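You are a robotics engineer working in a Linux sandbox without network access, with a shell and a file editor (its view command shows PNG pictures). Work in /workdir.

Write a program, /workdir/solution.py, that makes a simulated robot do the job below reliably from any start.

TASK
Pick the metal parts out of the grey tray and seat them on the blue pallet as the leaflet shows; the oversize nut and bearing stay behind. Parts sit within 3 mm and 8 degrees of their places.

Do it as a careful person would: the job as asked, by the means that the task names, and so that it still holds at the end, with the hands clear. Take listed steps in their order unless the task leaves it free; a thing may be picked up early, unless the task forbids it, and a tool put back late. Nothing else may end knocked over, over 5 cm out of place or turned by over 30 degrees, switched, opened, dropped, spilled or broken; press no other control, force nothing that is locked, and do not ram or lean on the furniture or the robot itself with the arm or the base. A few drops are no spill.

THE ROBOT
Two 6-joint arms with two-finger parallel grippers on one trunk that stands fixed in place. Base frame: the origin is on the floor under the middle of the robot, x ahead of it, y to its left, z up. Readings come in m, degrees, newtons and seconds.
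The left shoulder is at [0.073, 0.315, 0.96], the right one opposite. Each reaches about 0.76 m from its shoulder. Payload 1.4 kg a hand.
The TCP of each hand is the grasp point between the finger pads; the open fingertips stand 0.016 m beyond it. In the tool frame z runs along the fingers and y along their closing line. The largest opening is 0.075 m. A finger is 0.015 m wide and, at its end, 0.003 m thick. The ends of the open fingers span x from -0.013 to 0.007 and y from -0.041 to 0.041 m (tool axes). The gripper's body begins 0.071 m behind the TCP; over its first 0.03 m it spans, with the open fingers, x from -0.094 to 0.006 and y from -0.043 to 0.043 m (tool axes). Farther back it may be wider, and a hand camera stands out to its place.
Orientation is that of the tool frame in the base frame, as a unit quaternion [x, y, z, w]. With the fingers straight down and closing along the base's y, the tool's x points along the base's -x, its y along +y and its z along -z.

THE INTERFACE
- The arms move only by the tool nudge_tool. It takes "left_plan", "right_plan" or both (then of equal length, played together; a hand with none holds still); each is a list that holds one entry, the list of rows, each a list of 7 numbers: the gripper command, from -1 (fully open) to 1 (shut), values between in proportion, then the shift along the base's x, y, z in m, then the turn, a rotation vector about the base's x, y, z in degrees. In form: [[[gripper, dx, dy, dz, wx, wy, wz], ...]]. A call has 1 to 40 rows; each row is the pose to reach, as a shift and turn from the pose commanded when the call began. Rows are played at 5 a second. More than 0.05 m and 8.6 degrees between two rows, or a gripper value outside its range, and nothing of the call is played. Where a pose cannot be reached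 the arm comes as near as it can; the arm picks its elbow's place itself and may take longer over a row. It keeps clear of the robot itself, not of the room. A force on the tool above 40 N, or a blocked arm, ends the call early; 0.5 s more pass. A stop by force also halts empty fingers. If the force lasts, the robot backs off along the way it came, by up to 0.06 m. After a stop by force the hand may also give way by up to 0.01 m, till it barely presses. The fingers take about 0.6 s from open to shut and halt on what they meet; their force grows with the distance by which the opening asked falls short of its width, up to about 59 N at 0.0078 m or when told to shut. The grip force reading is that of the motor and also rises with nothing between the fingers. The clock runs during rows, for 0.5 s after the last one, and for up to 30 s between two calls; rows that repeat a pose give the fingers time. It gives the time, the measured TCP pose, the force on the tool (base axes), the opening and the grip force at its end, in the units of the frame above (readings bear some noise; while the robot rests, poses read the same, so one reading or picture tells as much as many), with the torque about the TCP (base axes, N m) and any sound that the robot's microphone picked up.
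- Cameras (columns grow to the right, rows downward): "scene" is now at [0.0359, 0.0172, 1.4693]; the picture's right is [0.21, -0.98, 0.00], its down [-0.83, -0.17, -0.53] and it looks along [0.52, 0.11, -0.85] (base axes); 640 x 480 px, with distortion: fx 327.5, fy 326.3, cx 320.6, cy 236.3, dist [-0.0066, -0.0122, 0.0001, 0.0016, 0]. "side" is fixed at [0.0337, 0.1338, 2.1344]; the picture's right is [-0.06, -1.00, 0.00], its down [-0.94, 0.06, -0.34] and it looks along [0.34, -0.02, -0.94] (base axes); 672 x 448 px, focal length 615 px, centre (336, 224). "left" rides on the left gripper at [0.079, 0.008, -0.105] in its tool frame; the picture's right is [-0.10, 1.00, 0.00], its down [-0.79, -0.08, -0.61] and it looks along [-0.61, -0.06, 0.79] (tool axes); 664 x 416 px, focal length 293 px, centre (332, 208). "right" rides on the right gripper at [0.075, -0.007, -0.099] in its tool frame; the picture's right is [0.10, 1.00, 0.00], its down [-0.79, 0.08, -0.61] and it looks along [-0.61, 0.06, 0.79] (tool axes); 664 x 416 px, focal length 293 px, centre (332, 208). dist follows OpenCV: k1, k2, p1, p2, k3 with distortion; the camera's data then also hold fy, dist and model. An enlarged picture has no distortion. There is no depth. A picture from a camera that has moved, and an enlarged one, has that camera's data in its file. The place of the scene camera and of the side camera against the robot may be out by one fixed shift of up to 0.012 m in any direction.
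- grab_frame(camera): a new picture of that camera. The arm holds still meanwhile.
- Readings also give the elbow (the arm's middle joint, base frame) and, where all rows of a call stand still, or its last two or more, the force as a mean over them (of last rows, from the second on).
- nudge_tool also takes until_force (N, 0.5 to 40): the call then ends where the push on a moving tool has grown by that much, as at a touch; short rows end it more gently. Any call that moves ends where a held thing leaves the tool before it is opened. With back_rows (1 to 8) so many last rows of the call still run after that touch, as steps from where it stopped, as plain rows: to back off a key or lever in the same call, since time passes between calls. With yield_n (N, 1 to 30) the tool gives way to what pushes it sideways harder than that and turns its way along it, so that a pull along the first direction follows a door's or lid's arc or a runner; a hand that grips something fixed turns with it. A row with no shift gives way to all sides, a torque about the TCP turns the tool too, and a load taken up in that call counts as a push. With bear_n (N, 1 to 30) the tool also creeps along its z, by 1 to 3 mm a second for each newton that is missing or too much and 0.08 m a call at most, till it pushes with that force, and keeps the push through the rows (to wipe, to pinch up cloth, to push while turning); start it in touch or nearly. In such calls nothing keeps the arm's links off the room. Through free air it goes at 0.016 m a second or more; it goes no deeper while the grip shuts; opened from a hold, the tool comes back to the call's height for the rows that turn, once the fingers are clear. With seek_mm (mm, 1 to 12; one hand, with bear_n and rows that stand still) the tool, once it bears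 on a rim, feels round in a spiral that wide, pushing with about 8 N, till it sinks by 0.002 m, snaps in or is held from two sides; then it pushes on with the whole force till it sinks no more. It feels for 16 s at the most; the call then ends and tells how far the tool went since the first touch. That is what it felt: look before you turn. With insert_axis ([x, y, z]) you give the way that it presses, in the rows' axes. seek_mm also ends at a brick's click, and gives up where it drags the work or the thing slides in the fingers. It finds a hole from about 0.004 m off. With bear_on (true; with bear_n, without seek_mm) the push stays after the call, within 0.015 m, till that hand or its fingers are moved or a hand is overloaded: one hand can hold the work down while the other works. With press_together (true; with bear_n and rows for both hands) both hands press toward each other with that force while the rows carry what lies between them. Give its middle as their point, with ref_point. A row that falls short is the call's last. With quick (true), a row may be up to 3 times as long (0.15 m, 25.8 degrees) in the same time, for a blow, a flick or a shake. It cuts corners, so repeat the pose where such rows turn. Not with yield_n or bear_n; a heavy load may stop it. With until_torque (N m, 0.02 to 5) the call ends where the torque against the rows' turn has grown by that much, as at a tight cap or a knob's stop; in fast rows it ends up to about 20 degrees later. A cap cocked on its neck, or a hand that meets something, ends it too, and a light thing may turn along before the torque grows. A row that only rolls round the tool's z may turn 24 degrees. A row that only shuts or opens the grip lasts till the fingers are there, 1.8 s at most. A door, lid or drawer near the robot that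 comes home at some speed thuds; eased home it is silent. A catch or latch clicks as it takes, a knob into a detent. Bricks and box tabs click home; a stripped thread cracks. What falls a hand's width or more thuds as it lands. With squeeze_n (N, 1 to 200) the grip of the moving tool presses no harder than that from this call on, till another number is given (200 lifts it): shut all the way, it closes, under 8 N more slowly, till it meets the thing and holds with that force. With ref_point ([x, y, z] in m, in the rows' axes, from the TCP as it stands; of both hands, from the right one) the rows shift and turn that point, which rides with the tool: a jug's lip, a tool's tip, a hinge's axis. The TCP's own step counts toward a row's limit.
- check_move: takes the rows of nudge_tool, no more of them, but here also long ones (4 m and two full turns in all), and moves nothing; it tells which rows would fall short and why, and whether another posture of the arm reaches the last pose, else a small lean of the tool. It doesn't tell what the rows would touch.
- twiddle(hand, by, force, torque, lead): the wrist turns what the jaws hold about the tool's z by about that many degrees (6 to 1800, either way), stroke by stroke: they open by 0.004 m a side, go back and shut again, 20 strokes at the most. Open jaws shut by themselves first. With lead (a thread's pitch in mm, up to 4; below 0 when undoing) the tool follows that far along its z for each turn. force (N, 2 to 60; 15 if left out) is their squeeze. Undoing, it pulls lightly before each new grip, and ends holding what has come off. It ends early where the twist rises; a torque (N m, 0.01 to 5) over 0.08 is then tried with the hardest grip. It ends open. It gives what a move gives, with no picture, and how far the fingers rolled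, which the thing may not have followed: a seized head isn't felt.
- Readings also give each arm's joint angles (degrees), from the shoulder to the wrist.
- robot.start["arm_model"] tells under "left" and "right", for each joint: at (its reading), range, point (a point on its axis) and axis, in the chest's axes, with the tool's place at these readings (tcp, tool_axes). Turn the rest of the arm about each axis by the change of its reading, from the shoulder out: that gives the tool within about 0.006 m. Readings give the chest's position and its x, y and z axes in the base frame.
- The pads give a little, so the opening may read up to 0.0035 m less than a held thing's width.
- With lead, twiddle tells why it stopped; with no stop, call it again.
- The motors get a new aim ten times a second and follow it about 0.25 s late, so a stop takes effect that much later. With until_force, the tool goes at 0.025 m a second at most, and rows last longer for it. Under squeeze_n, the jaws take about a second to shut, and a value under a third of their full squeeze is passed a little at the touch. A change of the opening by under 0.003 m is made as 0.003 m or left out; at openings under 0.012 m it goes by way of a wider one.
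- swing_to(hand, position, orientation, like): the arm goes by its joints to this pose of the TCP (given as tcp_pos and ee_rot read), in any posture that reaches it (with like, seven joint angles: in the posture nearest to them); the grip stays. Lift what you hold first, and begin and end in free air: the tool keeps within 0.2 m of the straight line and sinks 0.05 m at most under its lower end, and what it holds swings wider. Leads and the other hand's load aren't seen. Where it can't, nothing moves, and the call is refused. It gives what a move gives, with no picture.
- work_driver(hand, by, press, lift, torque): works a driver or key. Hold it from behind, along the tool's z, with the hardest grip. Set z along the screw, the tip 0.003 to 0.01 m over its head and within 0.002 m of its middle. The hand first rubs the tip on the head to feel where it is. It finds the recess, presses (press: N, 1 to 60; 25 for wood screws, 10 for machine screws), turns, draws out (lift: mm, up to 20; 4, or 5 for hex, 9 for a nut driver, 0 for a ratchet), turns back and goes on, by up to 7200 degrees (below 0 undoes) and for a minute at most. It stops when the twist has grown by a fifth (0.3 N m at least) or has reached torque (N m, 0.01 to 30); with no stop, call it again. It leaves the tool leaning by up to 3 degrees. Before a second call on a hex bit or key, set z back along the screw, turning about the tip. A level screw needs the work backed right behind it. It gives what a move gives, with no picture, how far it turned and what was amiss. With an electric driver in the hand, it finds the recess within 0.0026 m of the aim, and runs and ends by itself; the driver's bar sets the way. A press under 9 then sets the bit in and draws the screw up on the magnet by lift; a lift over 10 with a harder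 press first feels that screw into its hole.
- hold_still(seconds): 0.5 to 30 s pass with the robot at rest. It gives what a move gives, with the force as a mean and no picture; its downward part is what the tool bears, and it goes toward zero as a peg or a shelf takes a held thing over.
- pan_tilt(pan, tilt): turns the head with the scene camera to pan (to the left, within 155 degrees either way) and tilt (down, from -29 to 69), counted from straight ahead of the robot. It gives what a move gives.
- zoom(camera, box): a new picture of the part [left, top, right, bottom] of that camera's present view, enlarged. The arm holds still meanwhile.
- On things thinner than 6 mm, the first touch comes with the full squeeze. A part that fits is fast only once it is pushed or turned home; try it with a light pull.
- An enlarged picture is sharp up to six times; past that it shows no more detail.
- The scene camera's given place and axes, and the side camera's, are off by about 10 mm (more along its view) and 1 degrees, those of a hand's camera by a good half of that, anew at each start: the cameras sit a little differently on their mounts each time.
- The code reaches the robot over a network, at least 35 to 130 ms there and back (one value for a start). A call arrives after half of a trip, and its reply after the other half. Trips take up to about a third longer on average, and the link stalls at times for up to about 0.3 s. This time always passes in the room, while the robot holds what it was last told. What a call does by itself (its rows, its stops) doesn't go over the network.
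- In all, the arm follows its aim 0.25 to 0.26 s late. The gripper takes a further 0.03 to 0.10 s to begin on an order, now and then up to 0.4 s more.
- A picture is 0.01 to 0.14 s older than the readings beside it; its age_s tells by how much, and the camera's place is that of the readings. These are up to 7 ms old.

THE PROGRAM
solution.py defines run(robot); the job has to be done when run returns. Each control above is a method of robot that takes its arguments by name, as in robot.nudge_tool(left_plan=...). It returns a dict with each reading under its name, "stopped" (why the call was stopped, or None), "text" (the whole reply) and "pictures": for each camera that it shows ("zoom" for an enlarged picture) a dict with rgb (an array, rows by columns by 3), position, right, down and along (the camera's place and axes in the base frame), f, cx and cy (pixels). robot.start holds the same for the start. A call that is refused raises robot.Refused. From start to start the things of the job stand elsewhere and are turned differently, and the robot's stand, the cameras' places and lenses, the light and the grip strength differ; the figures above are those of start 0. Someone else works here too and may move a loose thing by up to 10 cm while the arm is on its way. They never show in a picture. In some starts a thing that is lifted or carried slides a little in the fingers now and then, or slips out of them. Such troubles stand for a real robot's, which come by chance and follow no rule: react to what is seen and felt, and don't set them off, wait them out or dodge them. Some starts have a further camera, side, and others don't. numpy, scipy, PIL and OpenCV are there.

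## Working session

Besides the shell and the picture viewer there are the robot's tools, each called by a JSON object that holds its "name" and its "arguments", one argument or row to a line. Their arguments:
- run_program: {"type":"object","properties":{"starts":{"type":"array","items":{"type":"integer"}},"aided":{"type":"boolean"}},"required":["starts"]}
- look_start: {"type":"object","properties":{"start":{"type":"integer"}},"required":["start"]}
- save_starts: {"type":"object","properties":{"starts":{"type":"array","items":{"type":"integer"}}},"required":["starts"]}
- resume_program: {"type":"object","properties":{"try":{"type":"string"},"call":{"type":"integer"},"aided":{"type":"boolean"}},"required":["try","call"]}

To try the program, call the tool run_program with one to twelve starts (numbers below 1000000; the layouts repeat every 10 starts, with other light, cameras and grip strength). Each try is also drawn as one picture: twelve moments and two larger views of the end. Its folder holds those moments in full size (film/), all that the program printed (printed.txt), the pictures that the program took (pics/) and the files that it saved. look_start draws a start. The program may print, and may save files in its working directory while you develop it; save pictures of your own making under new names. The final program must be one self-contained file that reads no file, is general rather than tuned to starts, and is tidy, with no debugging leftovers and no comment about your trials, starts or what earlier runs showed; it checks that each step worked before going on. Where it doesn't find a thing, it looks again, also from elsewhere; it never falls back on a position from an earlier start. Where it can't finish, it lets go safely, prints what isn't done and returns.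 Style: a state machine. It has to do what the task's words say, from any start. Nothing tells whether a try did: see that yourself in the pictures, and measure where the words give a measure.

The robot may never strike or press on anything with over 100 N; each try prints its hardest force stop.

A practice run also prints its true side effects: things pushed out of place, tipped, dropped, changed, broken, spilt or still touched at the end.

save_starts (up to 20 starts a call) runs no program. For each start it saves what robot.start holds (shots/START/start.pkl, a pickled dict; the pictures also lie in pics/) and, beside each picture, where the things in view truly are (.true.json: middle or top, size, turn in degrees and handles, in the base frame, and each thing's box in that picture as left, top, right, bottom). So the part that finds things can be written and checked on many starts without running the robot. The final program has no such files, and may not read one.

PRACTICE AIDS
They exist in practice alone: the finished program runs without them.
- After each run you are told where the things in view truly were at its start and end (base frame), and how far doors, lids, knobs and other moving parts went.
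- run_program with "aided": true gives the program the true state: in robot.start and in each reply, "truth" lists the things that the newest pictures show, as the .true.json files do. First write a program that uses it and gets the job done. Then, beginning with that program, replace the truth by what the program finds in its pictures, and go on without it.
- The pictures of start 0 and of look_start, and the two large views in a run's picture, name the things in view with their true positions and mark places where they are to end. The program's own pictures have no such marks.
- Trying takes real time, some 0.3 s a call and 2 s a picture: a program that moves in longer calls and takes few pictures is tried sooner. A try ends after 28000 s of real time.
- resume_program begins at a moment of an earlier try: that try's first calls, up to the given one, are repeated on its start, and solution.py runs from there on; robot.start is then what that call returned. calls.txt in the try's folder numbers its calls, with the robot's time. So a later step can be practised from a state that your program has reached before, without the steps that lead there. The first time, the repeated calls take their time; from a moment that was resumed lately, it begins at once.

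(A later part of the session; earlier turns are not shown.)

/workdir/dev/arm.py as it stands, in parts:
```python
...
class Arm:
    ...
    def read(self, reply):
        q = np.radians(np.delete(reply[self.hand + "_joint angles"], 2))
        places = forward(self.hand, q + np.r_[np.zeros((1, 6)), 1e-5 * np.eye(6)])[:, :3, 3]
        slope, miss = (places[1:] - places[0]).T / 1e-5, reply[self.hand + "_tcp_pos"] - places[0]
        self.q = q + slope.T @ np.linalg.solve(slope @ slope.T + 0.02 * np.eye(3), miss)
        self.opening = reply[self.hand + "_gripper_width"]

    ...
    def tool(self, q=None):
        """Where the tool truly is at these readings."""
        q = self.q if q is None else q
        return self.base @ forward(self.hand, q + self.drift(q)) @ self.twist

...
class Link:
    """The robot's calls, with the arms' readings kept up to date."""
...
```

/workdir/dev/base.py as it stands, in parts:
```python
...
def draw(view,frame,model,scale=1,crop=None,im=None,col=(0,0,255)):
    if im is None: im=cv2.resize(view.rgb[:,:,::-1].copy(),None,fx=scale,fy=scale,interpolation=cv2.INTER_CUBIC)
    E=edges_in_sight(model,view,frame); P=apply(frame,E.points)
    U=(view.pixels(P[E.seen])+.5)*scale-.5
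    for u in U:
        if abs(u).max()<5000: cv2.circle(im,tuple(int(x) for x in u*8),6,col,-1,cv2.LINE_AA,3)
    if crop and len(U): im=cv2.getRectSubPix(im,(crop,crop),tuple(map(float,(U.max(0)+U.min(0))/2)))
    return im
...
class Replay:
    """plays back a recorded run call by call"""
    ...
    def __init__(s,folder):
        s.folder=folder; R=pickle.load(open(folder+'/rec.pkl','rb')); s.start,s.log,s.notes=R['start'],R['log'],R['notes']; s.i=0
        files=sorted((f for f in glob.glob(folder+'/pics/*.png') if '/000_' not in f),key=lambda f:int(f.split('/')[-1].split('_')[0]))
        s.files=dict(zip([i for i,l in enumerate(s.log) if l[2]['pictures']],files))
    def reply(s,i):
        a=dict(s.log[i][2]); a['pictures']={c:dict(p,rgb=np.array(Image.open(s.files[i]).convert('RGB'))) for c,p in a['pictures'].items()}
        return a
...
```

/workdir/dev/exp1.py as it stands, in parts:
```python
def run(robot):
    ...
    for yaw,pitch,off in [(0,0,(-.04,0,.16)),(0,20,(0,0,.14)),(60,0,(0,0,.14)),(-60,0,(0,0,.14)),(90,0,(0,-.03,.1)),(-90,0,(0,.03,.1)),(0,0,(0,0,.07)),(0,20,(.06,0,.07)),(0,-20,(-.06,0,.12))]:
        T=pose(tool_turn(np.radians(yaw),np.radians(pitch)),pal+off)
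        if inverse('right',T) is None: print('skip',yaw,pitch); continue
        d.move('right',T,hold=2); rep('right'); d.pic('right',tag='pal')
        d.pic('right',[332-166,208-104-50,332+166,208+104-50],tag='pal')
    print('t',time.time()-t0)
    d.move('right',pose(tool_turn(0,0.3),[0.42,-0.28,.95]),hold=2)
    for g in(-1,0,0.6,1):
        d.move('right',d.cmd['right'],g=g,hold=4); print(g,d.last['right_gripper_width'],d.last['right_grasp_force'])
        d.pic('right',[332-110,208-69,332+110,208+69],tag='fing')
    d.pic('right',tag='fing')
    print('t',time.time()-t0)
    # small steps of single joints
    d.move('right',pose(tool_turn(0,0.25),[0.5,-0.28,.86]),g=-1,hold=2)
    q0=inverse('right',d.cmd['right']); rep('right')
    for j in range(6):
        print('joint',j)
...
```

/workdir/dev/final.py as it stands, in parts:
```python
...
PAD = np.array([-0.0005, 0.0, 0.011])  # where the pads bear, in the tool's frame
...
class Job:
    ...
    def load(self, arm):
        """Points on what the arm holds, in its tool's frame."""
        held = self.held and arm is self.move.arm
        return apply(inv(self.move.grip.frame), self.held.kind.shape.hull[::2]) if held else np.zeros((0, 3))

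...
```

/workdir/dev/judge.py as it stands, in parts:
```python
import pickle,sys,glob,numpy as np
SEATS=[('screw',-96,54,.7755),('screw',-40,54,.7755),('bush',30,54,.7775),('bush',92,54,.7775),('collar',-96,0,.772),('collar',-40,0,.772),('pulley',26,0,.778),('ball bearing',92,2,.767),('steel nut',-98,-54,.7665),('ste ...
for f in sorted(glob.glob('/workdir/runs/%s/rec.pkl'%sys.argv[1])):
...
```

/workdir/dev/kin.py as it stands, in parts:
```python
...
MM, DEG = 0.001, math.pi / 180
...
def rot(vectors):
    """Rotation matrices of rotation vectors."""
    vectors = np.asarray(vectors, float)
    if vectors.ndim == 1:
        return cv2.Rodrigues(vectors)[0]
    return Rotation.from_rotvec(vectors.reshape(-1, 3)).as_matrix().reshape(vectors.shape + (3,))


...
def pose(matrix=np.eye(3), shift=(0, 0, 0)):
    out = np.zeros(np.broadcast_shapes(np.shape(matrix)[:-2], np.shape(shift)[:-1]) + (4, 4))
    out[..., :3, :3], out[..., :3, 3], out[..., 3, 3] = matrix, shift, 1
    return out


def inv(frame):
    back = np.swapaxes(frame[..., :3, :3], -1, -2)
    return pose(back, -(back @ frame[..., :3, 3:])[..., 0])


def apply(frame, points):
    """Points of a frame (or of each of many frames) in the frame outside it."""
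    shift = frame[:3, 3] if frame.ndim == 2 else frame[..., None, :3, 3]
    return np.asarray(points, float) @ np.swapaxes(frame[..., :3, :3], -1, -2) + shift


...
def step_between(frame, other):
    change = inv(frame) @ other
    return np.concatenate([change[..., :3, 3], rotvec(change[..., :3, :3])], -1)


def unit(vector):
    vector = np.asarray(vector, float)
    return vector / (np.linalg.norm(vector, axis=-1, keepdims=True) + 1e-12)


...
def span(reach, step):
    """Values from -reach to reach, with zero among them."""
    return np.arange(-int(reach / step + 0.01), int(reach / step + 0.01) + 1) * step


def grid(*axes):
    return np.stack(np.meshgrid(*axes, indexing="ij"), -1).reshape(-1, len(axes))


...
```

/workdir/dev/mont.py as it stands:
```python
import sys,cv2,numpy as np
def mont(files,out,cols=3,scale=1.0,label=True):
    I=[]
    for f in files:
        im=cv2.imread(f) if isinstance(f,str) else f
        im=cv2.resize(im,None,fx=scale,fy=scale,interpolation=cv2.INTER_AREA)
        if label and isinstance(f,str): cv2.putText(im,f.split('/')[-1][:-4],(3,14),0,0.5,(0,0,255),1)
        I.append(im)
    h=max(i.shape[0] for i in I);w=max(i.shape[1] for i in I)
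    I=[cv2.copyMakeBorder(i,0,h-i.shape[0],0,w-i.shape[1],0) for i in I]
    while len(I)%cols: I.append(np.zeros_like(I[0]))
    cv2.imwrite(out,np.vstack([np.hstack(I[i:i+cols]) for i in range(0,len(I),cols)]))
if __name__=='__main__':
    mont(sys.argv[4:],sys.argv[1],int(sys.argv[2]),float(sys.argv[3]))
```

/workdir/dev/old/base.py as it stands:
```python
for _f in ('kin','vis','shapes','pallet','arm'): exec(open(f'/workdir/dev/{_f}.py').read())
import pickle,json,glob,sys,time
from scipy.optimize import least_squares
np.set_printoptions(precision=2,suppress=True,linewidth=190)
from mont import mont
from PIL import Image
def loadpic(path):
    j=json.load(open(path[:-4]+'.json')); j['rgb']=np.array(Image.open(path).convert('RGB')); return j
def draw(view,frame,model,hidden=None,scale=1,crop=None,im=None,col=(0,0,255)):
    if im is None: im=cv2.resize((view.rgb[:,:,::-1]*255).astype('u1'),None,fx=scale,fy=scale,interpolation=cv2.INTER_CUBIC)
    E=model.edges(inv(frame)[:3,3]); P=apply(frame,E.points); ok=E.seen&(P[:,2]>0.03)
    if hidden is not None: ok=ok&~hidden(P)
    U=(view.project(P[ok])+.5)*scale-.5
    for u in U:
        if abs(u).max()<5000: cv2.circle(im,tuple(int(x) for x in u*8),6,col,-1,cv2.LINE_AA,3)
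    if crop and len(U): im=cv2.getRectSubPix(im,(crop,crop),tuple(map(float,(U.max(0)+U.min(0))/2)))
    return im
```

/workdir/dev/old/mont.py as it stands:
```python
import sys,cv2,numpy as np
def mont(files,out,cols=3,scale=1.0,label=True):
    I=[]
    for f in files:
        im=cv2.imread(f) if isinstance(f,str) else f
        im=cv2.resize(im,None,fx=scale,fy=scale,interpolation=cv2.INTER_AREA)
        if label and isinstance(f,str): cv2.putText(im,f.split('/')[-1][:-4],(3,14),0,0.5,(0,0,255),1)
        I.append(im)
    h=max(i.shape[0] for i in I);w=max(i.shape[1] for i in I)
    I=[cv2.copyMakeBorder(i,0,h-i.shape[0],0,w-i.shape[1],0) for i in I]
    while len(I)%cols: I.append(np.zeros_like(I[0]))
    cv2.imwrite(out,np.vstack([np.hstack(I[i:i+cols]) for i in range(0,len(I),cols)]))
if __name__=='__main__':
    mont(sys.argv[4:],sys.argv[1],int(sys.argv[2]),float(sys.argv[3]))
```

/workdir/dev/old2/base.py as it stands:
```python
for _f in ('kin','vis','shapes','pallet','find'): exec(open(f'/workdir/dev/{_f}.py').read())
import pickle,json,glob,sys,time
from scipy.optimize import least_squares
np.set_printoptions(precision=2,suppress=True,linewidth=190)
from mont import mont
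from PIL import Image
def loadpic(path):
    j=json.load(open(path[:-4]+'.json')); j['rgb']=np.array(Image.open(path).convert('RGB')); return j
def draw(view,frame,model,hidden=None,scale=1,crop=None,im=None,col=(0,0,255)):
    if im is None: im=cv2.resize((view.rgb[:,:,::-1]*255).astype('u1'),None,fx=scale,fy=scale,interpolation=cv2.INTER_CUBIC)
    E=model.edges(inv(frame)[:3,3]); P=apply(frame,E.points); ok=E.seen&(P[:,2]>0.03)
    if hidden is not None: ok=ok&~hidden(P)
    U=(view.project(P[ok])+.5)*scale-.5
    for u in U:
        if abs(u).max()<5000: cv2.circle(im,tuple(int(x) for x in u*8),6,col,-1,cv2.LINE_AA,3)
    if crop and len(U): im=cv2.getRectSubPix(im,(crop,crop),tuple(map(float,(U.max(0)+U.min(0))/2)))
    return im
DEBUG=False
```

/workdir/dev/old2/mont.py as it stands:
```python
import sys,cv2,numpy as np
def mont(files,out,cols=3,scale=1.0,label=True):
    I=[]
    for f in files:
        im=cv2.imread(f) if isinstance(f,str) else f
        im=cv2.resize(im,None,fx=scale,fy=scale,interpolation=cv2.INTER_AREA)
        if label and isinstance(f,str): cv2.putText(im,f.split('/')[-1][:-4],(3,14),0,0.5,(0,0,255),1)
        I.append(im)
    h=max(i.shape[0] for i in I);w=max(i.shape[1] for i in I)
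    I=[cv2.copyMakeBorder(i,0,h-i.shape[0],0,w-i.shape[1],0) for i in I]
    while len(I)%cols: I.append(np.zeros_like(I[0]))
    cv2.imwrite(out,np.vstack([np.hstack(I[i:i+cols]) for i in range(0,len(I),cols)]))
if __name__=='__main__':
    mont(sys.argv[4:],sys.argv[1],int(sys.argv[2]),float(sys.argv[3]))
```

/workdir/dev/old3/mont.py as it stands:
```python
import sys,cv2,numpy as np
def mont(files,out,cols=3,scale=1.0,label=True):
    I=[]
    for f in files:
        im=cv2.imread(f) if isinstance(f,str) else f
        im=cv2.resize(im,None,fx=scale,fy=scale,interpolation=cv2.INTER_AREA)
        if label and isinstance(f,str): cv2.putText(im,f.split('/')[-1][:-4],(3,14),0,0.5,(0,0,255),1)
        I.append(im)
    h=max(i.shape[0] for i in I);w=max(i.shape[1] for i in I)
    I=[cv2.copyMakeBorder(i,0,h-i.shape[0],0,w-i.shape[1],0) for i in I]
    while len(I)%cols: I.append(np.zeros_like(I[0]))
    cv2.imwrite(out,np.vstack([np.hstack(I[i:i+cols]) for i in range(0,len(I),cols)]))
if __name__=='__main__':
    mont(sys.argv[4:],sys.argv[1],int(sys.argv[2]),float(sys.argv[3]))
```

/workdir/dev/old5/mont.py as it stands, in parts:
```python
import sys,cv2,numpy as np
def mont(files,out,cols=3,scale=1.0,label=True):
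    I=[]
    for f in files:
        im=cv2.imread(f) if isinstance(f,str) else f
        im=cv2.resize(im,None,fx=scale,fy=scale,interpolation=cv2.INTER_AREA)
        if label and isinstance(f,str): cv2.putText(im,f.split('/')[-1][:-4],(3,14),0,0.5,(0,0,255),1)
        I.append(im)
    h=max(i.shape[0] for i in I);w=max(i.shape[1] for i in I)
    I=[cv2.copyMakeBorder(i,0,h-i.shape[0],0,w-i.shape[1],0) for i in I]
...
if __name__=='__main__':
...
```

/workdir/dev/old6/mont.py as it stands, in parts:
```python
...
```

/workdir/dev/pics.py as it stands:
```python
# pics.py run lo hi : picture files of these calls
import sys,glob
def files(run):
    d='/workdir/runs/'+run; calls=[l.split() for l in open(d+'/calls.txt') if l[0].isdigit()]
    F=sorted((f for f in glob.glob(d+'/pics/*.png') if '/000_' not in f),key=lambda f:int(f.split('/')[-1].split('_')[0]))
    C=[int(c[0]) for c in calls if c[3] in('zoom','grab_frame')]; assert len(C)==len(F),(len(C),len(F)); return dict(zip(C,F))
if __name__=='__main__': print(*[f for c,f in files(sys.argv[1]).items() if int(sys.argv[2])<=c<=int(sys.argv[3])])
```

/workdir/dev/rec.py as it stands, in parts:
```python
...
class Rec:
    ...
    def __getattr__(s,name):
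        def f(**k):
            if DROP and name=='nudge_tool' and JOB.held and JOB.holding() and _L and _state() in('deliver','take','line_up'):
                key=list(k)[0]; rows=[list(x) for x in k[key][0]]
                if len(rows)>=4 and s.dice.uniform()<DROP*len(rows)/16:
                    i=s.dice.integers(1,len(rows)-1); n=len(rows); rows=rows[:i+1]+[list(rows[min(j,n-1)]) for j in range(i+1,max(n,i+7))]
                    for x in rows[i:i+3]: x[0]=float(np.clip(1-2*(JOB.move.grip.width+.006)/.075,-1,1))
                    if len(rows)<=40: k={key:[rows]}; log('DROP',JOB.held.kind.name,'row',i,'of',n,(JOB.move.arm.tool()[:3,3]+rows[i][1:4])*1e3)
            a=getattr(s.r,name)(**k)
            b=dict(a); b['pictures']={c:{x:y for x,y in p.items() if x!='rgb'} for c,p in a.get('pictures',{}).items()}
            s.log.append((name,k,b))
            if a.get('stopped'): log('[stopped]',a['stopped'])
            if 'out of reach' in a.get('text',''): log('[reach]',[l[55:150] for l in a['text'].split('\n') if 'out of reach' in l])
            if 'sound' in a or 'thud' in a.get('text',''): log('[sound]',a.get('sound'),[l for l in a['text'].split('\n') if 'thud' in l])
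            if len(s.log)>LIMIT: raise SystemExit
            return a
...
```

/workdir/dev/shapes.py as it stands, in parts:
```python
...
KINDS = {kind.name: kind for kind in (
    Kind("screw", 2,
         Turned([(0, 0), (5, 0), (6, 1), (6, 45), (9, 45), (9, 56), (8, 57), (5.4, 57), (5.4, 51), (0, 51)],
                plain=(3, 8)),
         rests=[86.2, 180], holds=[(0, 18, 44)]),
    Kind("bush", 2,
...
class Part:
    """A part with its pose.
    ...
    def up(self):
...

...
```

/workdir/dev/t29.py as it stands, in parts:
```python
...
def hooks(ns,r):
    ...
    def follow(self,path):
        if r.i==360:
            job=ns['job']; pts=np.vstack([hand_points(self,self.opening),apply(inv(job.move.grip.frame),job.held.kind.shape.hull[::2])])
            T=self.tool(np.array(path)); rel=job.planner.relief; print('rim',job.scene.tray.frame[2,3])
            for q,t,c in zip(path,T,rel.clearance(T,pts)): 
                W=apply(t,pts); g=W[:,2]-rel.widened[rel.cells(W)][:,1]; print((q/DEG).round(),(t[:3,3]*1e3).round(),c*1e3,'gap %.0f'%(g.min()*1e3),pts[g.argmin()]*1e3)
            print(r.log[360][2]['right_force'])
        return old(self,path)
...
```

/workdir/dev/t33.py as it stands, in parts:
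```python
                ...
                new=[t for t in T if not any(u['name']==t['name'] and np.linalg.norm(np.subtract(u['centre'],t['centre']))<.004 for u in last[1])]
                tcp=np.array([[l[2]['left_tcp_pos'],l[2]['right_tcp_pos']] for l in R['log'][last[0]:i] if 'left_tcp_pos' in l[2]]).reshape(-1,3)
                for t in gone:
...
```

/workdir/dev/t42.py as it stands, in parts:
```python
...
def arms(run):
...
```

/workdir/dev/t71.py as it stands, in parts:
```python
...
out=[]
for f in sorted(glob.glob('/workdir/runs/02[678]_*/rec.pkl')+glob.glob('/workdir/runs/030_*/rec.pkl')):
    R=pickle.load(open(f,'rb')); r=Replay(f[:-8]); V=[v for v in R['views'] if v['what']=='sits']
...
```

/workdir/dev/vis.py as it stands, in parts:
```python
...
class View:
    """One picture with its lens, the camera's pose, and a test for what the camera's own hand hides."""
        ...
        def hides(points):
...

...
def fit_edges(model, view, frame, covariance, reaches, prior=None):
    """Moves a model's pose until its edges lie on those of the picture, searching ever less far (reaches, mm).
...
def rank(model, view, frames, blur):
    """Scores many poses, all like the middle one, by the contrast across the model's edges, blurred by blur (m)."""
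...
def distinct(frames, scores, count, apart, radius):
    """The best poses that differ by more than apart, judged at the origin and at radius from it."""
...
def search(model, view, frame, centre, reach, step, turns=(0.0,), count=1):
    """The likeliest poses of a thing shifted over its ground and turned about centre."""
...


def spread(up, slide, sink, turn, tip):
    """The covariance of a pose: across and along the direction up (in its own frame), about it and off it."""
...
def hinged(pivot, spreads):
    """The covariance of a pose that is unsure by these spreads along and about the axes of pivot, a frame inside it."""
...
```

View /tmp/m.png

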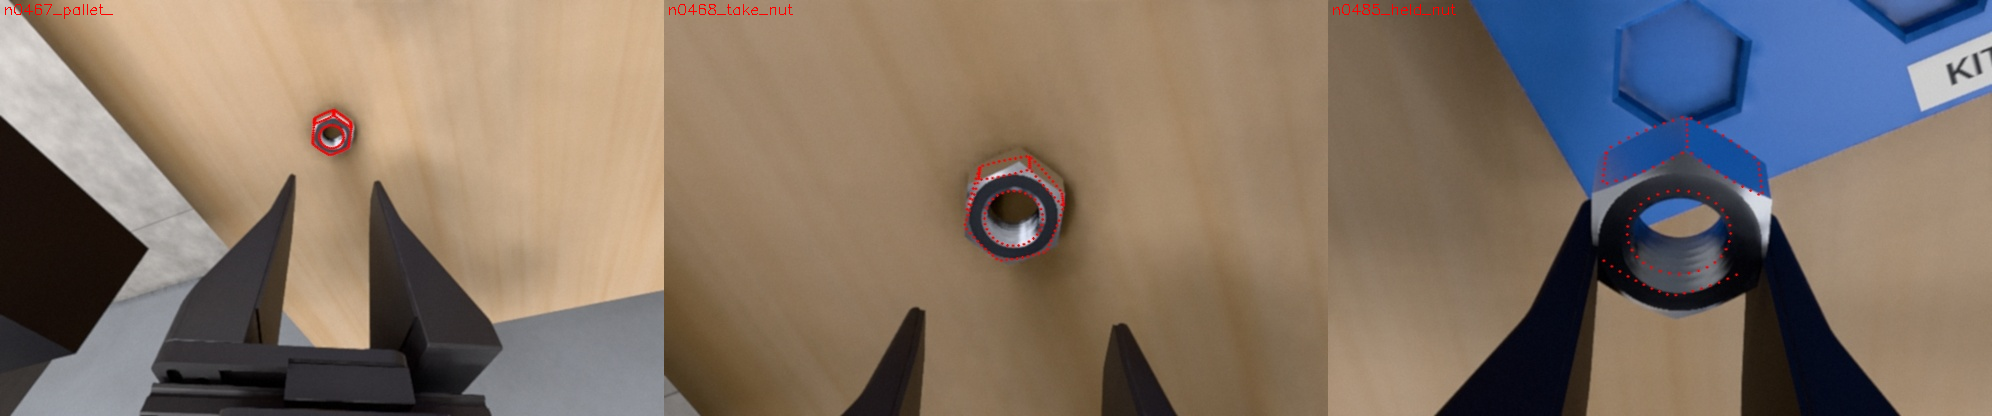

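```bash
cd /workdir/dev; export OMP_NUM_THREADS=1; cat > t74.py <<'EOF'
# recorded 'take' and 'held' pictures: depth along the line of sight
exec(open('base.py').read())
res=[]
for f in sorted(glob.glob('/workdir/runs/02[78]_*/rec.pkl')+glob.glob('/workdir/runs/030_*/rec.pkl'))[int(sys.argv[1])::2]:
    R=pickle.load(open(f,'rb')); r=Replay(f[:-8]); link=Link(r); V=R['views']
    for a,d in zip(link.arms,R['arms']): a.mount=d['mount']
    for i,v in enumerate(V):
        if v['what']!='take' or v['name']=='screw': continue
        rep=r.reply(v['n']-1); arm=next(a for a in link.arms if a.hand==r.log[v['n']-1][1]['camera'])
        view=View(list(rep['pictures'].values())[0]); view.frame=v['cam']; tool=v['cam']@inv(arm.mount)
        opening=next(l[2][arm.hand+'_gripper_width'] for l in r.log[v['n']::-1] if arm.hand+'_gripper_width' in l[2])
        view.hides=lambda p:arm.hides(apply(inv(tool),p),opening)
        part=Part(KINDS[v['name']],v['fit'],True)
        if abs(part.up[2])<.99 or v['share']<.33: continue
        ray=unit(view.frame[:3,3]-part.middle); t=time.time()
        cov=spread(part.up,2*MM,1*MM,0.1,0.01); rl=ray@part.frame[:3,:3]; cov[:3,:3]+=np.outer(rl,rl)*(6*MM)**2
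        fits=[fit_edges(part,view,pose(shift=k*MM*ray)@part.frame,cov,[2,1.2,0.8]) for k in(0,-8,8,-16,16)]
        best=max(fits,key=lambda f:f.share)
        before=V[i-1] if V[i-1]['what']=='pallet' else None
        held=next((h for h in V[i+1:i+3] if h['what']=='held'),None)
        res.append((f.split('/')[-2],v['n'],v['name'],v['ground'],v['share'],[f.share for f in fits],[(f.frame-v['prior'])[2,3]*1e3 for f in fits],before and before['share'],held and held['share']))
pickle.dump(res,open('/tmp/depth%s.pkl'%sys.argv[1],'wb'))
EOF
(python t74.py 0 & python t74.py 1; wait); cat > t75.py <<'EOF'
import pickle,numpy as np
np.set_printoptions(precision=2,suppress=True,linewidth=190)
res=sum((pickle.load(open('/tmp/depth%d.pkl'%i,'rb')) for i in(0,1)),[])
for k in('bush','collar','pulley','bearing','nut','key'):
  for g in('tray','table'):
    a=[r for r in res if r[2]==k and r[3]==g]
    if not a: continue
    z=np.array([r[6][int(np.argmax(r[5]))] for r in a]); gain=np.array([max(r[5])/r[4] for r in a])
    print(k,g,len(a),'dz',np.percentile(z,[0,10,50,90,100]),'gain',np.percentile(gain,[0,50,90,100]),'share',np.percentile([r[4] for r in a],[0,10,50]))
for r in res:
    j=int(np.argmax(r[5]))
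    if abs(r[6][j])>5 or max(r[5])/r[4]>1.12: print(r[:4],'%.2f'%r[4],np.array(r[5]),np.array(r[6]).round(0),r[7] and round(r[7],2),r[8] and round(r[8],2))
EOF
python t75.py
```

```text
bush tray 83 dz [-5.56 -1.12 -0.5   0.08  1.37] gain [0.99 1.01 1.05 1.09] share [0.74 0.83 0.88]
bush table 31 dz [-1.02 -0.61  0.05  0.56  1.06] gain [0.96 1.01 1.04 1.05] share [0.54 0.63 0.74]
collar tray 67 dz [-0.86 -0.59 -0.07  0.53  1.66] gain [1.   1.02 1.05 1.1 ] share [0.61 0.72 0.78]
collar table 18 dz [-0.78 -0.43  0.3   1.27  1.52] gain [1.   1.03 1.05 1.07] share [0.41 0.54 0.68]
pulley tray 35 dz [-3.31 -2.61 -1.55 -0.23  1.8 ] gain [0.94 1.04 1.09 1.14] share [0.59 0.66 0.7 ]
pulley table 20 dz [-4.22 -3.89 -2.87 -1.47  0.7 ] gain [0.95 1.03 1.06 1.36] share [0.57 0.71 0.76]
bearing tray 35 dz [-0.55 -0.25  0.05  0.37  0.65] gain [0.99 1.   1.01 1.03] share [0.83 0.86 0.9 ]
bearing table 18 dz [-0.34 -0.31  0.2   0.62  0.84] gain [1.   1.01 1.02 1.02] share [0.68 0.7  0.83]
nut tray 80 dz [0.26 0.77 1.36 2.22 2.99] gain [0.97 1.   1.04 1.23] share [0.71 0.78 0.83]
nut table 28 dz [-0.84  0.14  0.98  1.91  2.82] gain [1.   1.04 1.15 1.34] share [0.47 0.59 0.77]
key tray 87 dz [-0.8   0.69  1.88  3.51  5.34] gain [0.98 1.01 1.08 1.59] share [0.5  0.77 0.89]
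key table 16 dz [0.13 0.25 0.92 2.86 4.98] gain [1.   1.02 1.06 1.3 ] share [0.51 0.56 0.78]
('027_start70', 488, 'key', 'tray') 0.71 [0.8  0.67 0.85 0.65 0.65] [ 2.  1.  2. -0.  8.] 0.87 None
('027_start72', 496, 'nut', 'table') 0.79 [0.89 0.7  0.89 0.5  0.89] [  1.  -3.   1. -12.   2.] 0.8 0.8
('027_start78', 505, 'nut', 'table') 0.56 [0.56 0.48 0.63 0.48 0.68] [ -3. -13.   1. -13.   1.] 0.83 0.8
('028_start80', 368, 'pulley', 'table') 0.57 [0.77 0.77 0.78 0.77 0.75] [-4. -4. -4. -4. -1.] 0.82 0.85
('028_start80', 498, 'key', 'tray') 0.69 [0.67 0.72 0.79 0.6  0.65] [ 3.  2.  4. -0. 10.] 0.83 None
('028_start84', 392, 'pulley', 'tray') 0.68 [0.78 0.74 0.78 0.74 0.77] [-3. -3. -2. -3. -1.] 0.88 None
('028_start89', 481, 'key', 'tray') 0.67 [0.77 0.69 0.86 0.8  0.7 ] [3. 3. 3. 2. 8.] 0.9 0.93
('027_start71', 401, 'nut', 'tray') 0.71 [0.87 0.87 0.87 0.59 0.87] [ 2.  2.  2. -6.  3.] 0.75 0.76
('027_start75', 527, 'key', 'table') 0.66 [0.84 0.74 0.86 0.78 0.77] [ 2.  0.  3. -0.  4.] 0.96 0.72
('028_start83', 434, 'key', 'tray') 0.50 [0.75 0.6  0.79 0.59 0.66] [ 4.  2.  5.  2. 11.] 0.88 0.89
('028_start83', 481, 'key', 'tray') 0.60 [0.66 0.64 0.76 0.69 0.65] [ 3.  3.  3.  2. 11.] 0.91 0.79
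('028_start86', 507, 'nut', 'table') 0.59 [0.78 0.58 0.77 0.6  0.78] [  1.  -6.   1. -11.   1.] 0.74 0.82
('028_start88', 481, 'nut', 'table') 0.47 [0.56 0.49 0.57 0.42 0.58] [  1. -12.   2. -14.   2.] 0.71 0.81
('030_start102', 528, 'nut', 'table') 0.60 [0.65 0.51 0.65 0.45 0.68] [  2.  -3.   3. -12.   3.] 0.66 0.74
('030_start108', 209, 'bush', 'tray') 0.89 [0.88 0.89 0.89 0.93 0.26] [-5. -5. -5. -6.  7.] 0.83 None
('030_start110', 517, 'key', 'tray') 0.58 [0.66 0.66 0.83 0.62 0.66] [ 3.  2.  4.  0. 10.] 0.84 None
```

```bash
cd /workdir/dev; export OMP_NUM_THREADS=1; cat > t76.py <<'EOF'
exec(open('base.py').read())
f='/workdir/runs/030_start105/rec.pkl'
R=pickle.load(open(f,'rb')); r=Replay(f[:-8]); link=Link(r); V=R['views']
for a,d in zip(link.arms,R['arms']): a.mount=d['mount']
ims=[]
for v in V:
    if v['n'] not in(468,485,488) or v['what'] not in('take','held'): continue
    rep=r.reply(v['n']-1); arm=link.arms[1]
    view=View(list(rep['pictures'].values())[0]); view.frame=v['cam']; tool=v['cam']@inv(arm.mount)
    opening=next(l[2][arm.hand+'_gripper_width'] for l in r.log[v['n']::-1] if arm.hand+'_gripper_width' in l[2])
    view.hides=lambda p:arm.hides(apply(inv(tool),p),opening)
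    part=Part(KINDS[v['name']],v['fit'],v['what']=='take' or None)
    ray=unit(view.frame[:3,3]-part.middle); best=None
    for k in range(-12,25,4):
        cov=spread(part.up,2*MM,2*MM,0.1,0.03)
        fits=[fit_edges(part,view,s,cov,[2,1.2,0.8]) for s in search(part,view,pose(shift=k*MM*ray)@part.frame,part.middle+k*MM*ray,4*MM,1*MM,span(20*DEG,5*DEG),2)]
        b=max(fits,key=lambda f:f.share); print(v['n'],k,'%.2f'%b.share,(inv(tool)@b.frame)[:3,3]*1e3,step_between(v['fit'],b.frame)*np.repeat([1e3,1/DEG],3))
        if best is None or b.share>best.share: best=b
    im=draw(view,v['fit'],part,2); ims.append(draw(view,best.frame,part,2,crop=560,im=im,col=(0,255,0)))
cv2.imwrite('/tmp/m.png',np.hstack(ims))
for i in range(466,482):
    l=r.log[i]
    if l[0]=='nudge_tool': print(i+1,np.array(l[2]['right_tcp_pos'])*1e3,l[2]['right_force'],l[2]['right_gripper_width'])
T=[t for l in r.log[455:470] if l[2].get('truth') for t in l[2]['truth'] if 'steel nut' in t['name']]
print([(t['name'],t['centre'],t['yaw']) for t in T[-3:]])
EOF
python t76.py
```

```text
468 -12 0.50 [ -8.99   0.24 103.85] [  4.18   1.21 -10.03   0.55  -1.19 -20.6 ]
468 -8 0.64 [-7.55  0.36 99.87] [  2.75   1.04  -6.05   1.08  -0.88 -19.74]
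468 -4 0.64 [-5.74 -0.01 96.03] [ 1.07  0.32 -2.19  0.29 -1.02 -3.25]
468 0 0.66 [-4.65 -0.14 93.92] [ 0.03 -0.04 -0.08 -0.23 -0.17 -3.02]
468 4 0.60 [-2.29  0.4  90.39] [-2.38  0.01  3.45 -0.33  0.77 12.78]
468 8 0.59 [-0.86  0.   86.77] [-3.69 -0.67  7.08 -0.15  0.55 12.48]
468 12 0.74 [ 1.28 -0.57 81.07] [-5.65 -1.66 12.79  0.45 -0.12 12.49]
468 16 0.77 [ 1.71 -0.72 80.07] [-6.04 -1.89 13.79  0.11  0.06 12.35]
468 20 0.76 [ 2.08 -0.8  79.4 ] [-6.38 -2.04 14.46 -0.12  0.44 12.26]
468 24 0.76 [ 2.65 -0.89 78.38] [-6.92 -2.24 15.48 -0.3   1.14 12.33]
485 -12 0.36 [-9.61  6.15 40.81] [ 10.47   5.49 -10.14  -0.51  -1.    15.38]
485 -8 0.29 [-7.33  5.5  37.23] [ 7.98  4.88 -6.71 -1.04 -0.26 16.56]
485 -4 0.27 [-6.24  0.98 33.43] [ 6.6   0.39 -2.97 -0.89  0.5  17.92]
485 0 0.31 [-3.14  1.18 29.36] [  3.27   0.63   0.91   0.34  -0.22 -15.56]
485 4 0.33 [ 0.27  1.04 24.97] [ -0.4    0.55   5.09   0.93  -1.25 -18.75]
485 8 0.47 [ 4.14  0.56 20.34] [-4.54  0.13  9.49 -0.84 -1.8   4.01]
485 12 0.72 [ 6.06 -0.1  17.24] [-6.65 -0.49 12.47 -0.36 -1.95  2.92]
485 16 0.71 [ 6.26 -0.1  16.63] [-6.88 -0.48 13.07  0.1  -2.83  2.72]
485 20 0.71 [ 6.4  -0.12 16.37] [-7.03 -0.5  13.32  0.16 -2.94  2.59]
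485 24 0.42 [10.2  -1.21 11.74] [-11.12  -1.53  17.72  -0.9    1.54   4.36]
488 -12 0.29 [-9.36 -2.33 39.82] [10.06 -3.21 -8.55  0.74 -0.68 -2.79]
488 -8 0.34 [-7.76 -2.84 37.45] [ 8.27 -3.67 -6.31  0.77  0.09 -3.44]
488 -4 0.23 [-5.71  5.18 35.27] [ 6.3   4.42 -4.27 -1.27 -0.09 17.53]
488 0 0.27 [-3.11  1.18 29.38] [  3.16   0.5    1.4    0.84  -0.93 -21.69]
488 4 0.31 [-1.47  0.8  27.24] [ 1.35  0.17  3.41  0.18 -0.23 20.17]
488 8 0.40 [ 1.93  0.68 22.86] [ -2.36   0.15   7.53   0.61  -1.04 -19.37]
488 12 0.47 [ 5.03  0.58 18.65] [-5.77  0.15 11.5  -0.25 -1.69  5.96]
488 16 0.58 [ 6.46 -0.09 16.43] [-7.38 -0.48 13.61 -0.11 -3.11  2.98]
488 20 0.62 [ 6.88 -0.4  15.91] [-7.85 -0.78 14.09 -0.6  -2.99  0.97]
488 24 0.44 [10.01 -0.2  12.41] [-11.22  -0.48  17.35   0.91   0.68   2.56]
469 [ 281.5 -432.5  757.6] [-4.1, 2.4, 14.7] 0.0357
470 [ 281.4 -432.4  757.5] [-5.3, 0.2, 15.9] 0.0357
471 [ 281.6 -432.4  757.2] [-4.9, 1.0, 20.6] 0.0354
472 [ 281.6 -432.4  757.3] [-5.4, 0.9, 19.1] 0.0354
473 [ 281.5 -432.8  757.2] [-5.4, 1.6, 23.2] 0.0354
474 [ 281.6 -432.7  757.2] [-6.1, 2.1, 23.8] 0.0354
475 [ 281.2 -432.8  756.3] [-9.8, 1.3, 29.2] 0.0354
476 [ 281.5 -433.   756.8] [-10.0, 1.6, 27.2] 0.0354
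477 [ 280.2 -431.8  754.5] [-8.9, 2.6, 31.8] 0.0351
478 [ 281.3 -432.7  756.5] [-7.8, 1.4, 29.7] 0.0351
479 [ 286.1 -436.8  756.7] [-6.9, -0.3, 29.1] 0.0231
480 [ 286.3 -435.6  782.8] [0.0, -1.6, -3.1] 0.0231
481 [ 286.4 -432.9  867.5] [0.4, -2.2, -2.7] 0.0231
482 [ 442.1 -285.5  879.2] [-5.5, -0.8, -1.3] 0.0231
[('steel nut', [0.292, 0.357, 0.811], -48.0), ('steel nut', [0.287, -0.425, 0.746], -58.0), ('steel nut', [0.292, 0.357, 0.811], -48.0)]
```

View /tmp/m.png

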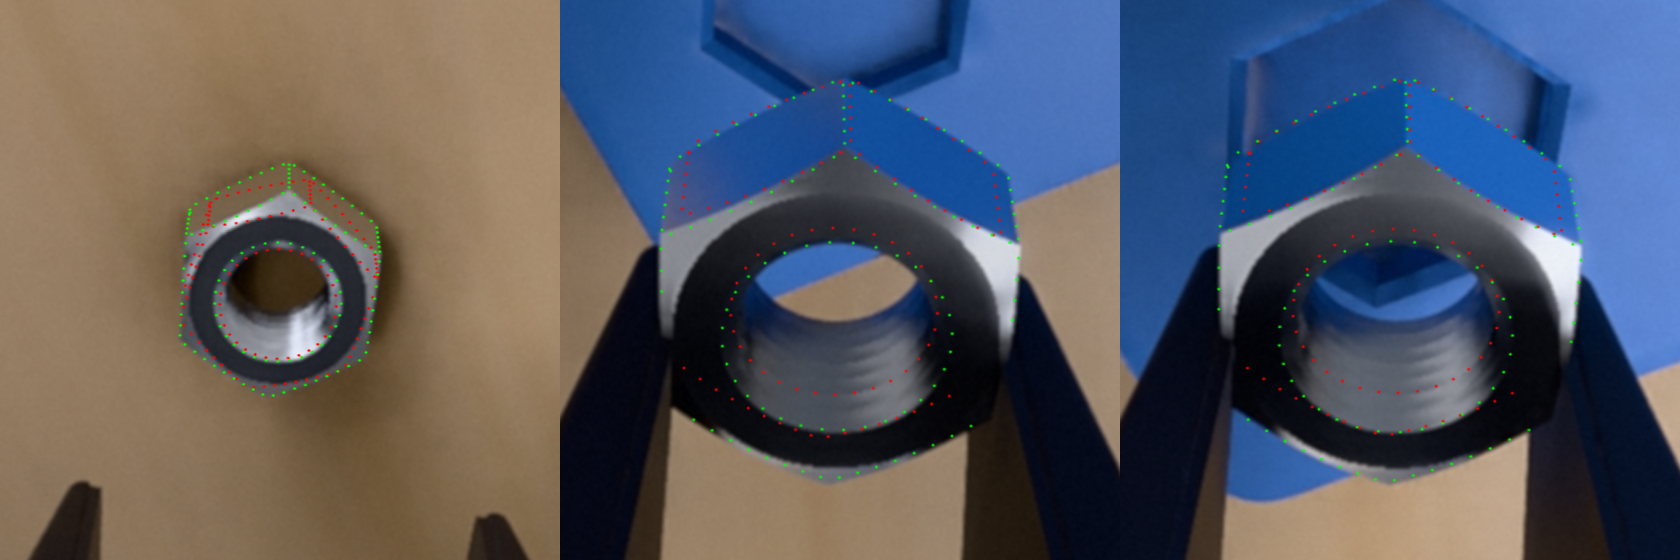

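```bash
cd /workdir/dev; export OMP_NUM_THREADS=1; grep -h "  pallet " ../runs/02[678]_*/log.txt ../runs/030_*/log.txt | python -c "
import sys,re,numpy as np
np.set_printoptions(precision=1,suppress=True,linewidth=170)
A=[]
for l in sys.stdin:
    m=re.search(r'pallet +([0-9.]+) \[(.*)\] ([0-9.]+)',l)
    if m and float(m[1])>.55 and float(m[3])>40: A.append([float(m[1]),float(m[3]),*map(float,m[2].split())])
A=np.array(A)
for lo,hi in((40,70),(70,100),(100,130),(130,170),(170,230),(230,300),(300,500),(500,5000)):
    a=A[(A[:,1]>lo)&(A[:,1]<=hi)]; print(lo,hi,len(a),'xy',np.percentile(np.hypot(a[:,2],a[:,3]),[50,90,100]),'z',np.percentile(abs(a[:,4]),[50,90,100]))
print(A[(A[:,1]<170)&(np.linalg.norm(A[:,2:5],axis=1)>4)])
"; cat > t77.py <<'EOF'
# recorded 'held' pictures: a wider search
exec(open('base.py').read())
res=[]
for f in sorted(glob.glob('/workdir/runs/02[78]_*/rec.pkl')+glob.glob('/workdir/runs/030_*/rec.pkl'))[int(sys.argv[1])::2]:
    R=pickle.load(open(f,'rb')); r=Replay(f[:-8]); link=Link(r); V=R['views']
    for a,d in zip(link.arms,R['arms']): a.mount=d['mount']
    for i,v in enumerate(V):
        if v['what']!='held': continue
        rep=r.reply(v['n']-1); arm=next(a for a in link.arms if a.hand==r.log[v['n']-1][1]['camera'])
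        view=View(list(rep['pictures'].values())[0]); view.frame=v['cam']; tool=v['cam']@inv(arm.mount)
        opening=next(l[2][arm.hand+'_gripper_width'] for l in r.log[v['n']-1::-1] if arm.hand+'_gripper_width' in l[2])
        if opening<.005: continue
        view.hides=lambda p:arm.hides(apply(inv(tool),p),opening)
        part=Part(KINDS[v['name']],v['prior']); G=inv(part.frame)@tool; t=time.time()
        cov=hinged(G@pose(shift=PAD),[2*MM,0.5*MM,2*MM,0.01,0.04,0.015])
        slides=grid(span(15*MM,1.5*MM),[0],span(15*MM,1.5*MM))
        frames=[tool@pose(rot(turn*Y),PAD+slides)@pose(shift=-PAD)@inv(G) for turn in span(24*DEG,4*DEG)]
        scores=np.concatenate([rank(part,view,g,0.8*MM) for g in frames])
        fits=[fit_edges(part,view,s,cov,[2,1.2,0.8,0.6]) for s in distinct(np.concatenate(frames),scores,3,3*MM,0.02)]
        b=max(fits,key=lambda f:f.share)
        res.append((f.split('/')[-2],v['n'],v['name'],v['share'],b.share,step_between(v['fit']@G@pose(shift=PAD),b.frame@G@pose(shift=PAD))*np.repeat([1e3,1/DEG],3),time.time()-t))
pickle.dump(res,open('/tmp/held%s.pkl'%sys.argv[1],'wb'))
EOF
time (python t77.py 0 & python t77.py 1; wait); python - <<'EOF'
import pickle,numpy as np
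np.set_printoptions(precision=1,suppress=True,linewidth=190)
res=sum((pickle.load(open('/tmp/held%d.pkl'%i,'rb')) for i in(0,1)),[])
print(len(res),np.mean([r[6] for r in res]))
for k in('screw','bush','collar','pulley','bearing','nut','key'):
    a=[r for r in res if r[2]==k]; print(k,len(a),np.percentile([r[3] for r in a],[0,2,10,50])*100,'gain',np.percentile([r[4]/max(r[3],.01) for r in a],[0,50,90,99,100])*100)
for r in res:
    if r[4]>1.1*r[3] or r[3]<.5: print(r[:3],'%.2f %.2f'%r[3:5],r[5])
EOF
```

```text
40 70 18 xy [1.6 3.5 3.8] z [0.5 1.2 1.3]
70 100 32 xy [2.  3.5 4.8] z [ 1.1  2.1 14. ]
100 130 55 xy [1.5 3.6 6.5] z [0.6 1.9 8.4]
130 170 69 xy [1.5 2.8 5.1] z [1.  1.9 7.5]
170 230 152 xy [1.5 3.1 8.2] z [0.6 1.5 8. ]
230 300 247 xy [ 1.4  3.3 67.6] z [ 0.6  2.6 21.5]
300 500 961 xy [ 1.5  3.6 20.3] z [ 0.5  1.9 35.5]
500 5000 1568 xy [ 1.5  3.7 21.3] z [ 0.5  1.7 35.6]
[[  0.9 104.2  -4.    0.1   0.1   0.1  -0.2  -0. ]
 [  0.8 154.2  -2.2   0.2   5.7   1.1  -0.7   0. ]
 [  1.  104.2  -3.3   1.5  -4.5  -0.3  -0.1   0.1]
 [  0.8 162.6  -4.9   0.7   2.7  -0.   -0.1  -0. ]
 [  0.8  89.5  -3.2  -1.8   2.3  -0.7   0.1  -0.3]
 [  0.8  76.6  -4.7  -1.1  14.    0.1   0.1  -0. ]
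 [  0.7 120.3  -5.5  -3.4   8.4   1.7  -0.2  -0.2]
 [  0.8 119.8  -4.3   0.1  -0.6   0.1  -0.2   0. ]]
797 0.3016051148231535
screw 133 [58.1 60.8 68.6 78.9] gain [ 52.1 100.  108.4 116.6 132.5]
bush 132 [52.7 56.7 62.2 78. ] gain [ 52.1  99.4 102.1 111.2 116.5]
collar 132 [70.2 75.5 79.8 86.2] gain [ 37.7 100.  100.7 101.6 102.2]
pulley 66 [59.1 62.4 67.6 76.9] gain [ 58.6 100.4 102.9 108.5 109.7]
bearing 66 [38.  39.6 60.3 74.5] gain [ 97.3 100.2 100.7 107.9 116.8]
nut 135 [43.4 63.4 73.  85.3] gain [ 25.5 100.  101.9 107.3 111.1]
key 133 [60.1 65.3 70.1 81.2] gain [ 50.7  98.6 102.4 109.6 112.1]
('027_start76', 161, 'screw') 0.80 0.89 [ 0.4 -0.   0.8  0.   6.2 -0. ]
('027_start78', 105, 'screw') 0.74 0.86 [-0.1  0.2  3.7 -0.1 14.7 -0.4]
('028_start69', 165, 'screw') 0.78 0.86 [-0.7  0.2  3.5  0.1 14.9  0.2]
('030_start105', 485, 'nut') 0.43 0.48 [ -4.9   0.4   6.9   0.1 -26.3   0.6]
('030_start105', 488, 'nut') 0.46 0.35 [-11.7   0.1   8.5  -0.1   3.3   0.8]
('030_start109', 160, 'screw') 0.80 0.91 [-2.1  0.2  5.   0.  14.9 -0. ]
('030_start109', 163, 'screw') 0.68 0.90 [-0.8  0.1  3.7  0.  15.   0. ]
('030_start111', 367, 'bearing') 0.38 0.37 [ -2.6   0.5   4.4   0.  -15.7  -0.1]
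('030_start111', 370, 'bearing') 0.38 0.44 [  3.3  -0.4  -2.3   0.  -12.5   0.1]
('027_start75', 486, 'key') 0.70 0.77 [-0.9  0.   0.2  0.1  1.8 -0.2]
('027_start79', 118, 'screw') 0.74 0.86 [-4.1  0.1  6.6 -0.   5.9 -0. ]
('028_start74', 657, 'key') 0.63 0.70 [ 1.5 -0.4 -3.7  0.   4.7 -0.5]
('028_start86', 114, 'screw') 0.70 0.79 [-2.6 -0.   4.3 -0.1  4.2  0.2]
('028_start86', 166, 'screw') 0.69 0.77 [-2.6 -0.1  3.9  0.   2.5 -0.1]
('028_start88', 397, 'bearing') 0.43 0.43 [-0.  0.  0. -0. -0.  0.]
('030_start106', 206, 'bush') 0.58 0.67 [ 2.9 -0.3 -3.7 -0.3 -7.7 -0. ]
('030_start106', 209, 'bush') 0.62 0.69 [ 2.7 -0.2 -3.5 -0.2 -7.6  0. ]
('030_start108', 191, 'screw') 0.80 0.89 [-2.2  0.   4.3  0.1 14.3  0.5]
real	2m16.027s
user	4m15.389s
sys	0m1.899s
```

```bash
cd /workdir/runs; for d in 019_* 02[2-8]_*; do [ -f $d/log.txt ] || continue; if ! grep -q DROP $d/log.txt; then n=$(grep -c LOST $d/log.txt); echo -n "${d/_start/:}=$n "; fi; done; echo; for d in 02[2-8]_*; do if [ -f $d/log.txt ] && ! grep -q DROP $d/log.txt; then grep -H LOST $d/log.txt | cut -c1-100; fi; done; echo; grep -c DROP 0[23]*/log.txt | grep -v ":0" | tr '\n' ' '; cd ../dev; python pics.py 030_start103 455 490
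```

```text
019:20=0 019:21=0 019:22=0 019:23=0 019:24=0 019:25=1 019:26=0 019:27=0 019:28=0 019:29=0 022:30=0 022:31=0 022:32=0 022:33=0 022:34=0 022:35=0 022:36=0 022:37=0 022:38=0 022:39=0 024:46=0 024:47=0 024:48=0 024:49=0 024:50=0 024:51=0 024:52=0 024:53=0 024:54=0 024:55=0 025:51=0 025:53=0 026:56=0 026:57=0 026:58=0 026:59=0 026:60=1 026:61=0 026:62=0 026:63=0 026:64=0 026:65=0 026:66=0 026:67=0 027:68=0 027:69=0 027:70=0 027:71=0 027:72=0 027:73=0 027:74=0 027:75=0 027:76=1 027:77=0 027:78=0 027:79=1 028:69=0 028:74=0 028:80=0 028:81=0 028:82=0 028:83=0 028:84=1 028:86=0 028:87=0 028:88=0 028:89=0 
026_start60/log.txt:205 LOST bush 0.0 [378.5   3.2 881.3]
027_start76/log.txt:185 LOST bush 0.0 [457.5 206.3 931.4]
027_start79/log.txt:211 LOST bush 0.0 [508.1 227.4 847.2]
028_start84/log.txt:253 LOST bush 0.0 [ 402.3 -126.8  835.4]

023_start40/log.txt:12 023_start41/log.txt:8 023_start42/log.txt:8 023_start43/log.txt:10 023_start44/log.txt:8 023_start45/log.txt:6 030_start102/log.txt:4 030_start103/log.txt:2 030_start104/log.txt:4 030_start105/log.txt:1 030_start106/log.txt:3 030_start108/log.txt:4 030_start109/log.txt:1 030_start111/log.txt:1 /workdir/runs/030_start103/pics/498_scene.png /workdir/runs/030_start103/pics/499_zoom.png /workdir/runs/030_start103/pics/500_zoom.png /workdir/runs/030_start103/pics/502_left.png /workdir/runs/030_start103/pics/503_left.png /workdir/runs/030_start103/pics/507_left.png /workdir/runs/030_start103/pics/508_left.png /workdir/runs/030_start103/pics/512_right.png /workdir/runs/030_start103/pics/513_right.png /workdir/runs/030_start103/pics/514_zoom.png /workdir/runs/030_start103/pics/518_left.png /workdir/runs/030_start103/pics/519_left.png /workdir/runs/030_start103/pics/524_right.png /workdir/runs/030_start103/pics/525_right.png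 /workdir/runs/030_start103/pics/526_zoom.png /workdir/runs/030_start103/pics/527_zoom.png /workdir/runs/030_start103/pics/531_left.png
```

```bash
cd /workdir/dev; P=../runs/030_start103/pics; python mont.py /tmp/m.png 3 1 $P/498_scene.png $P/499_zoom.png $P/513_right.png $P/514_zoom.png $P/525_right.png $P/526_zoom.png; python - <<'EOF'
import pickle
R=pickle.load(open('/workdir/runs/030_start103/rec.pkl','rb'))
T=[l[2]['truth'] for l in R['log'] if l[2].get('truth')]
print([(t['name'],t['centre'],t['yaw'],t['tilt']) for t in T[-1] if 'key' in t['name'] or 'tray' in t['name'] or 'pallet' in t['name']])
EOF
```

```text
[('kit pallet', [0.433, -0.393, 0.761], 93.0, 0), ('parallel key', [0.486, -0.372, 0.767], 93.0, 0), ('parallel key', [0.473, -0.176, 0.746], 29.0, 180)]
```

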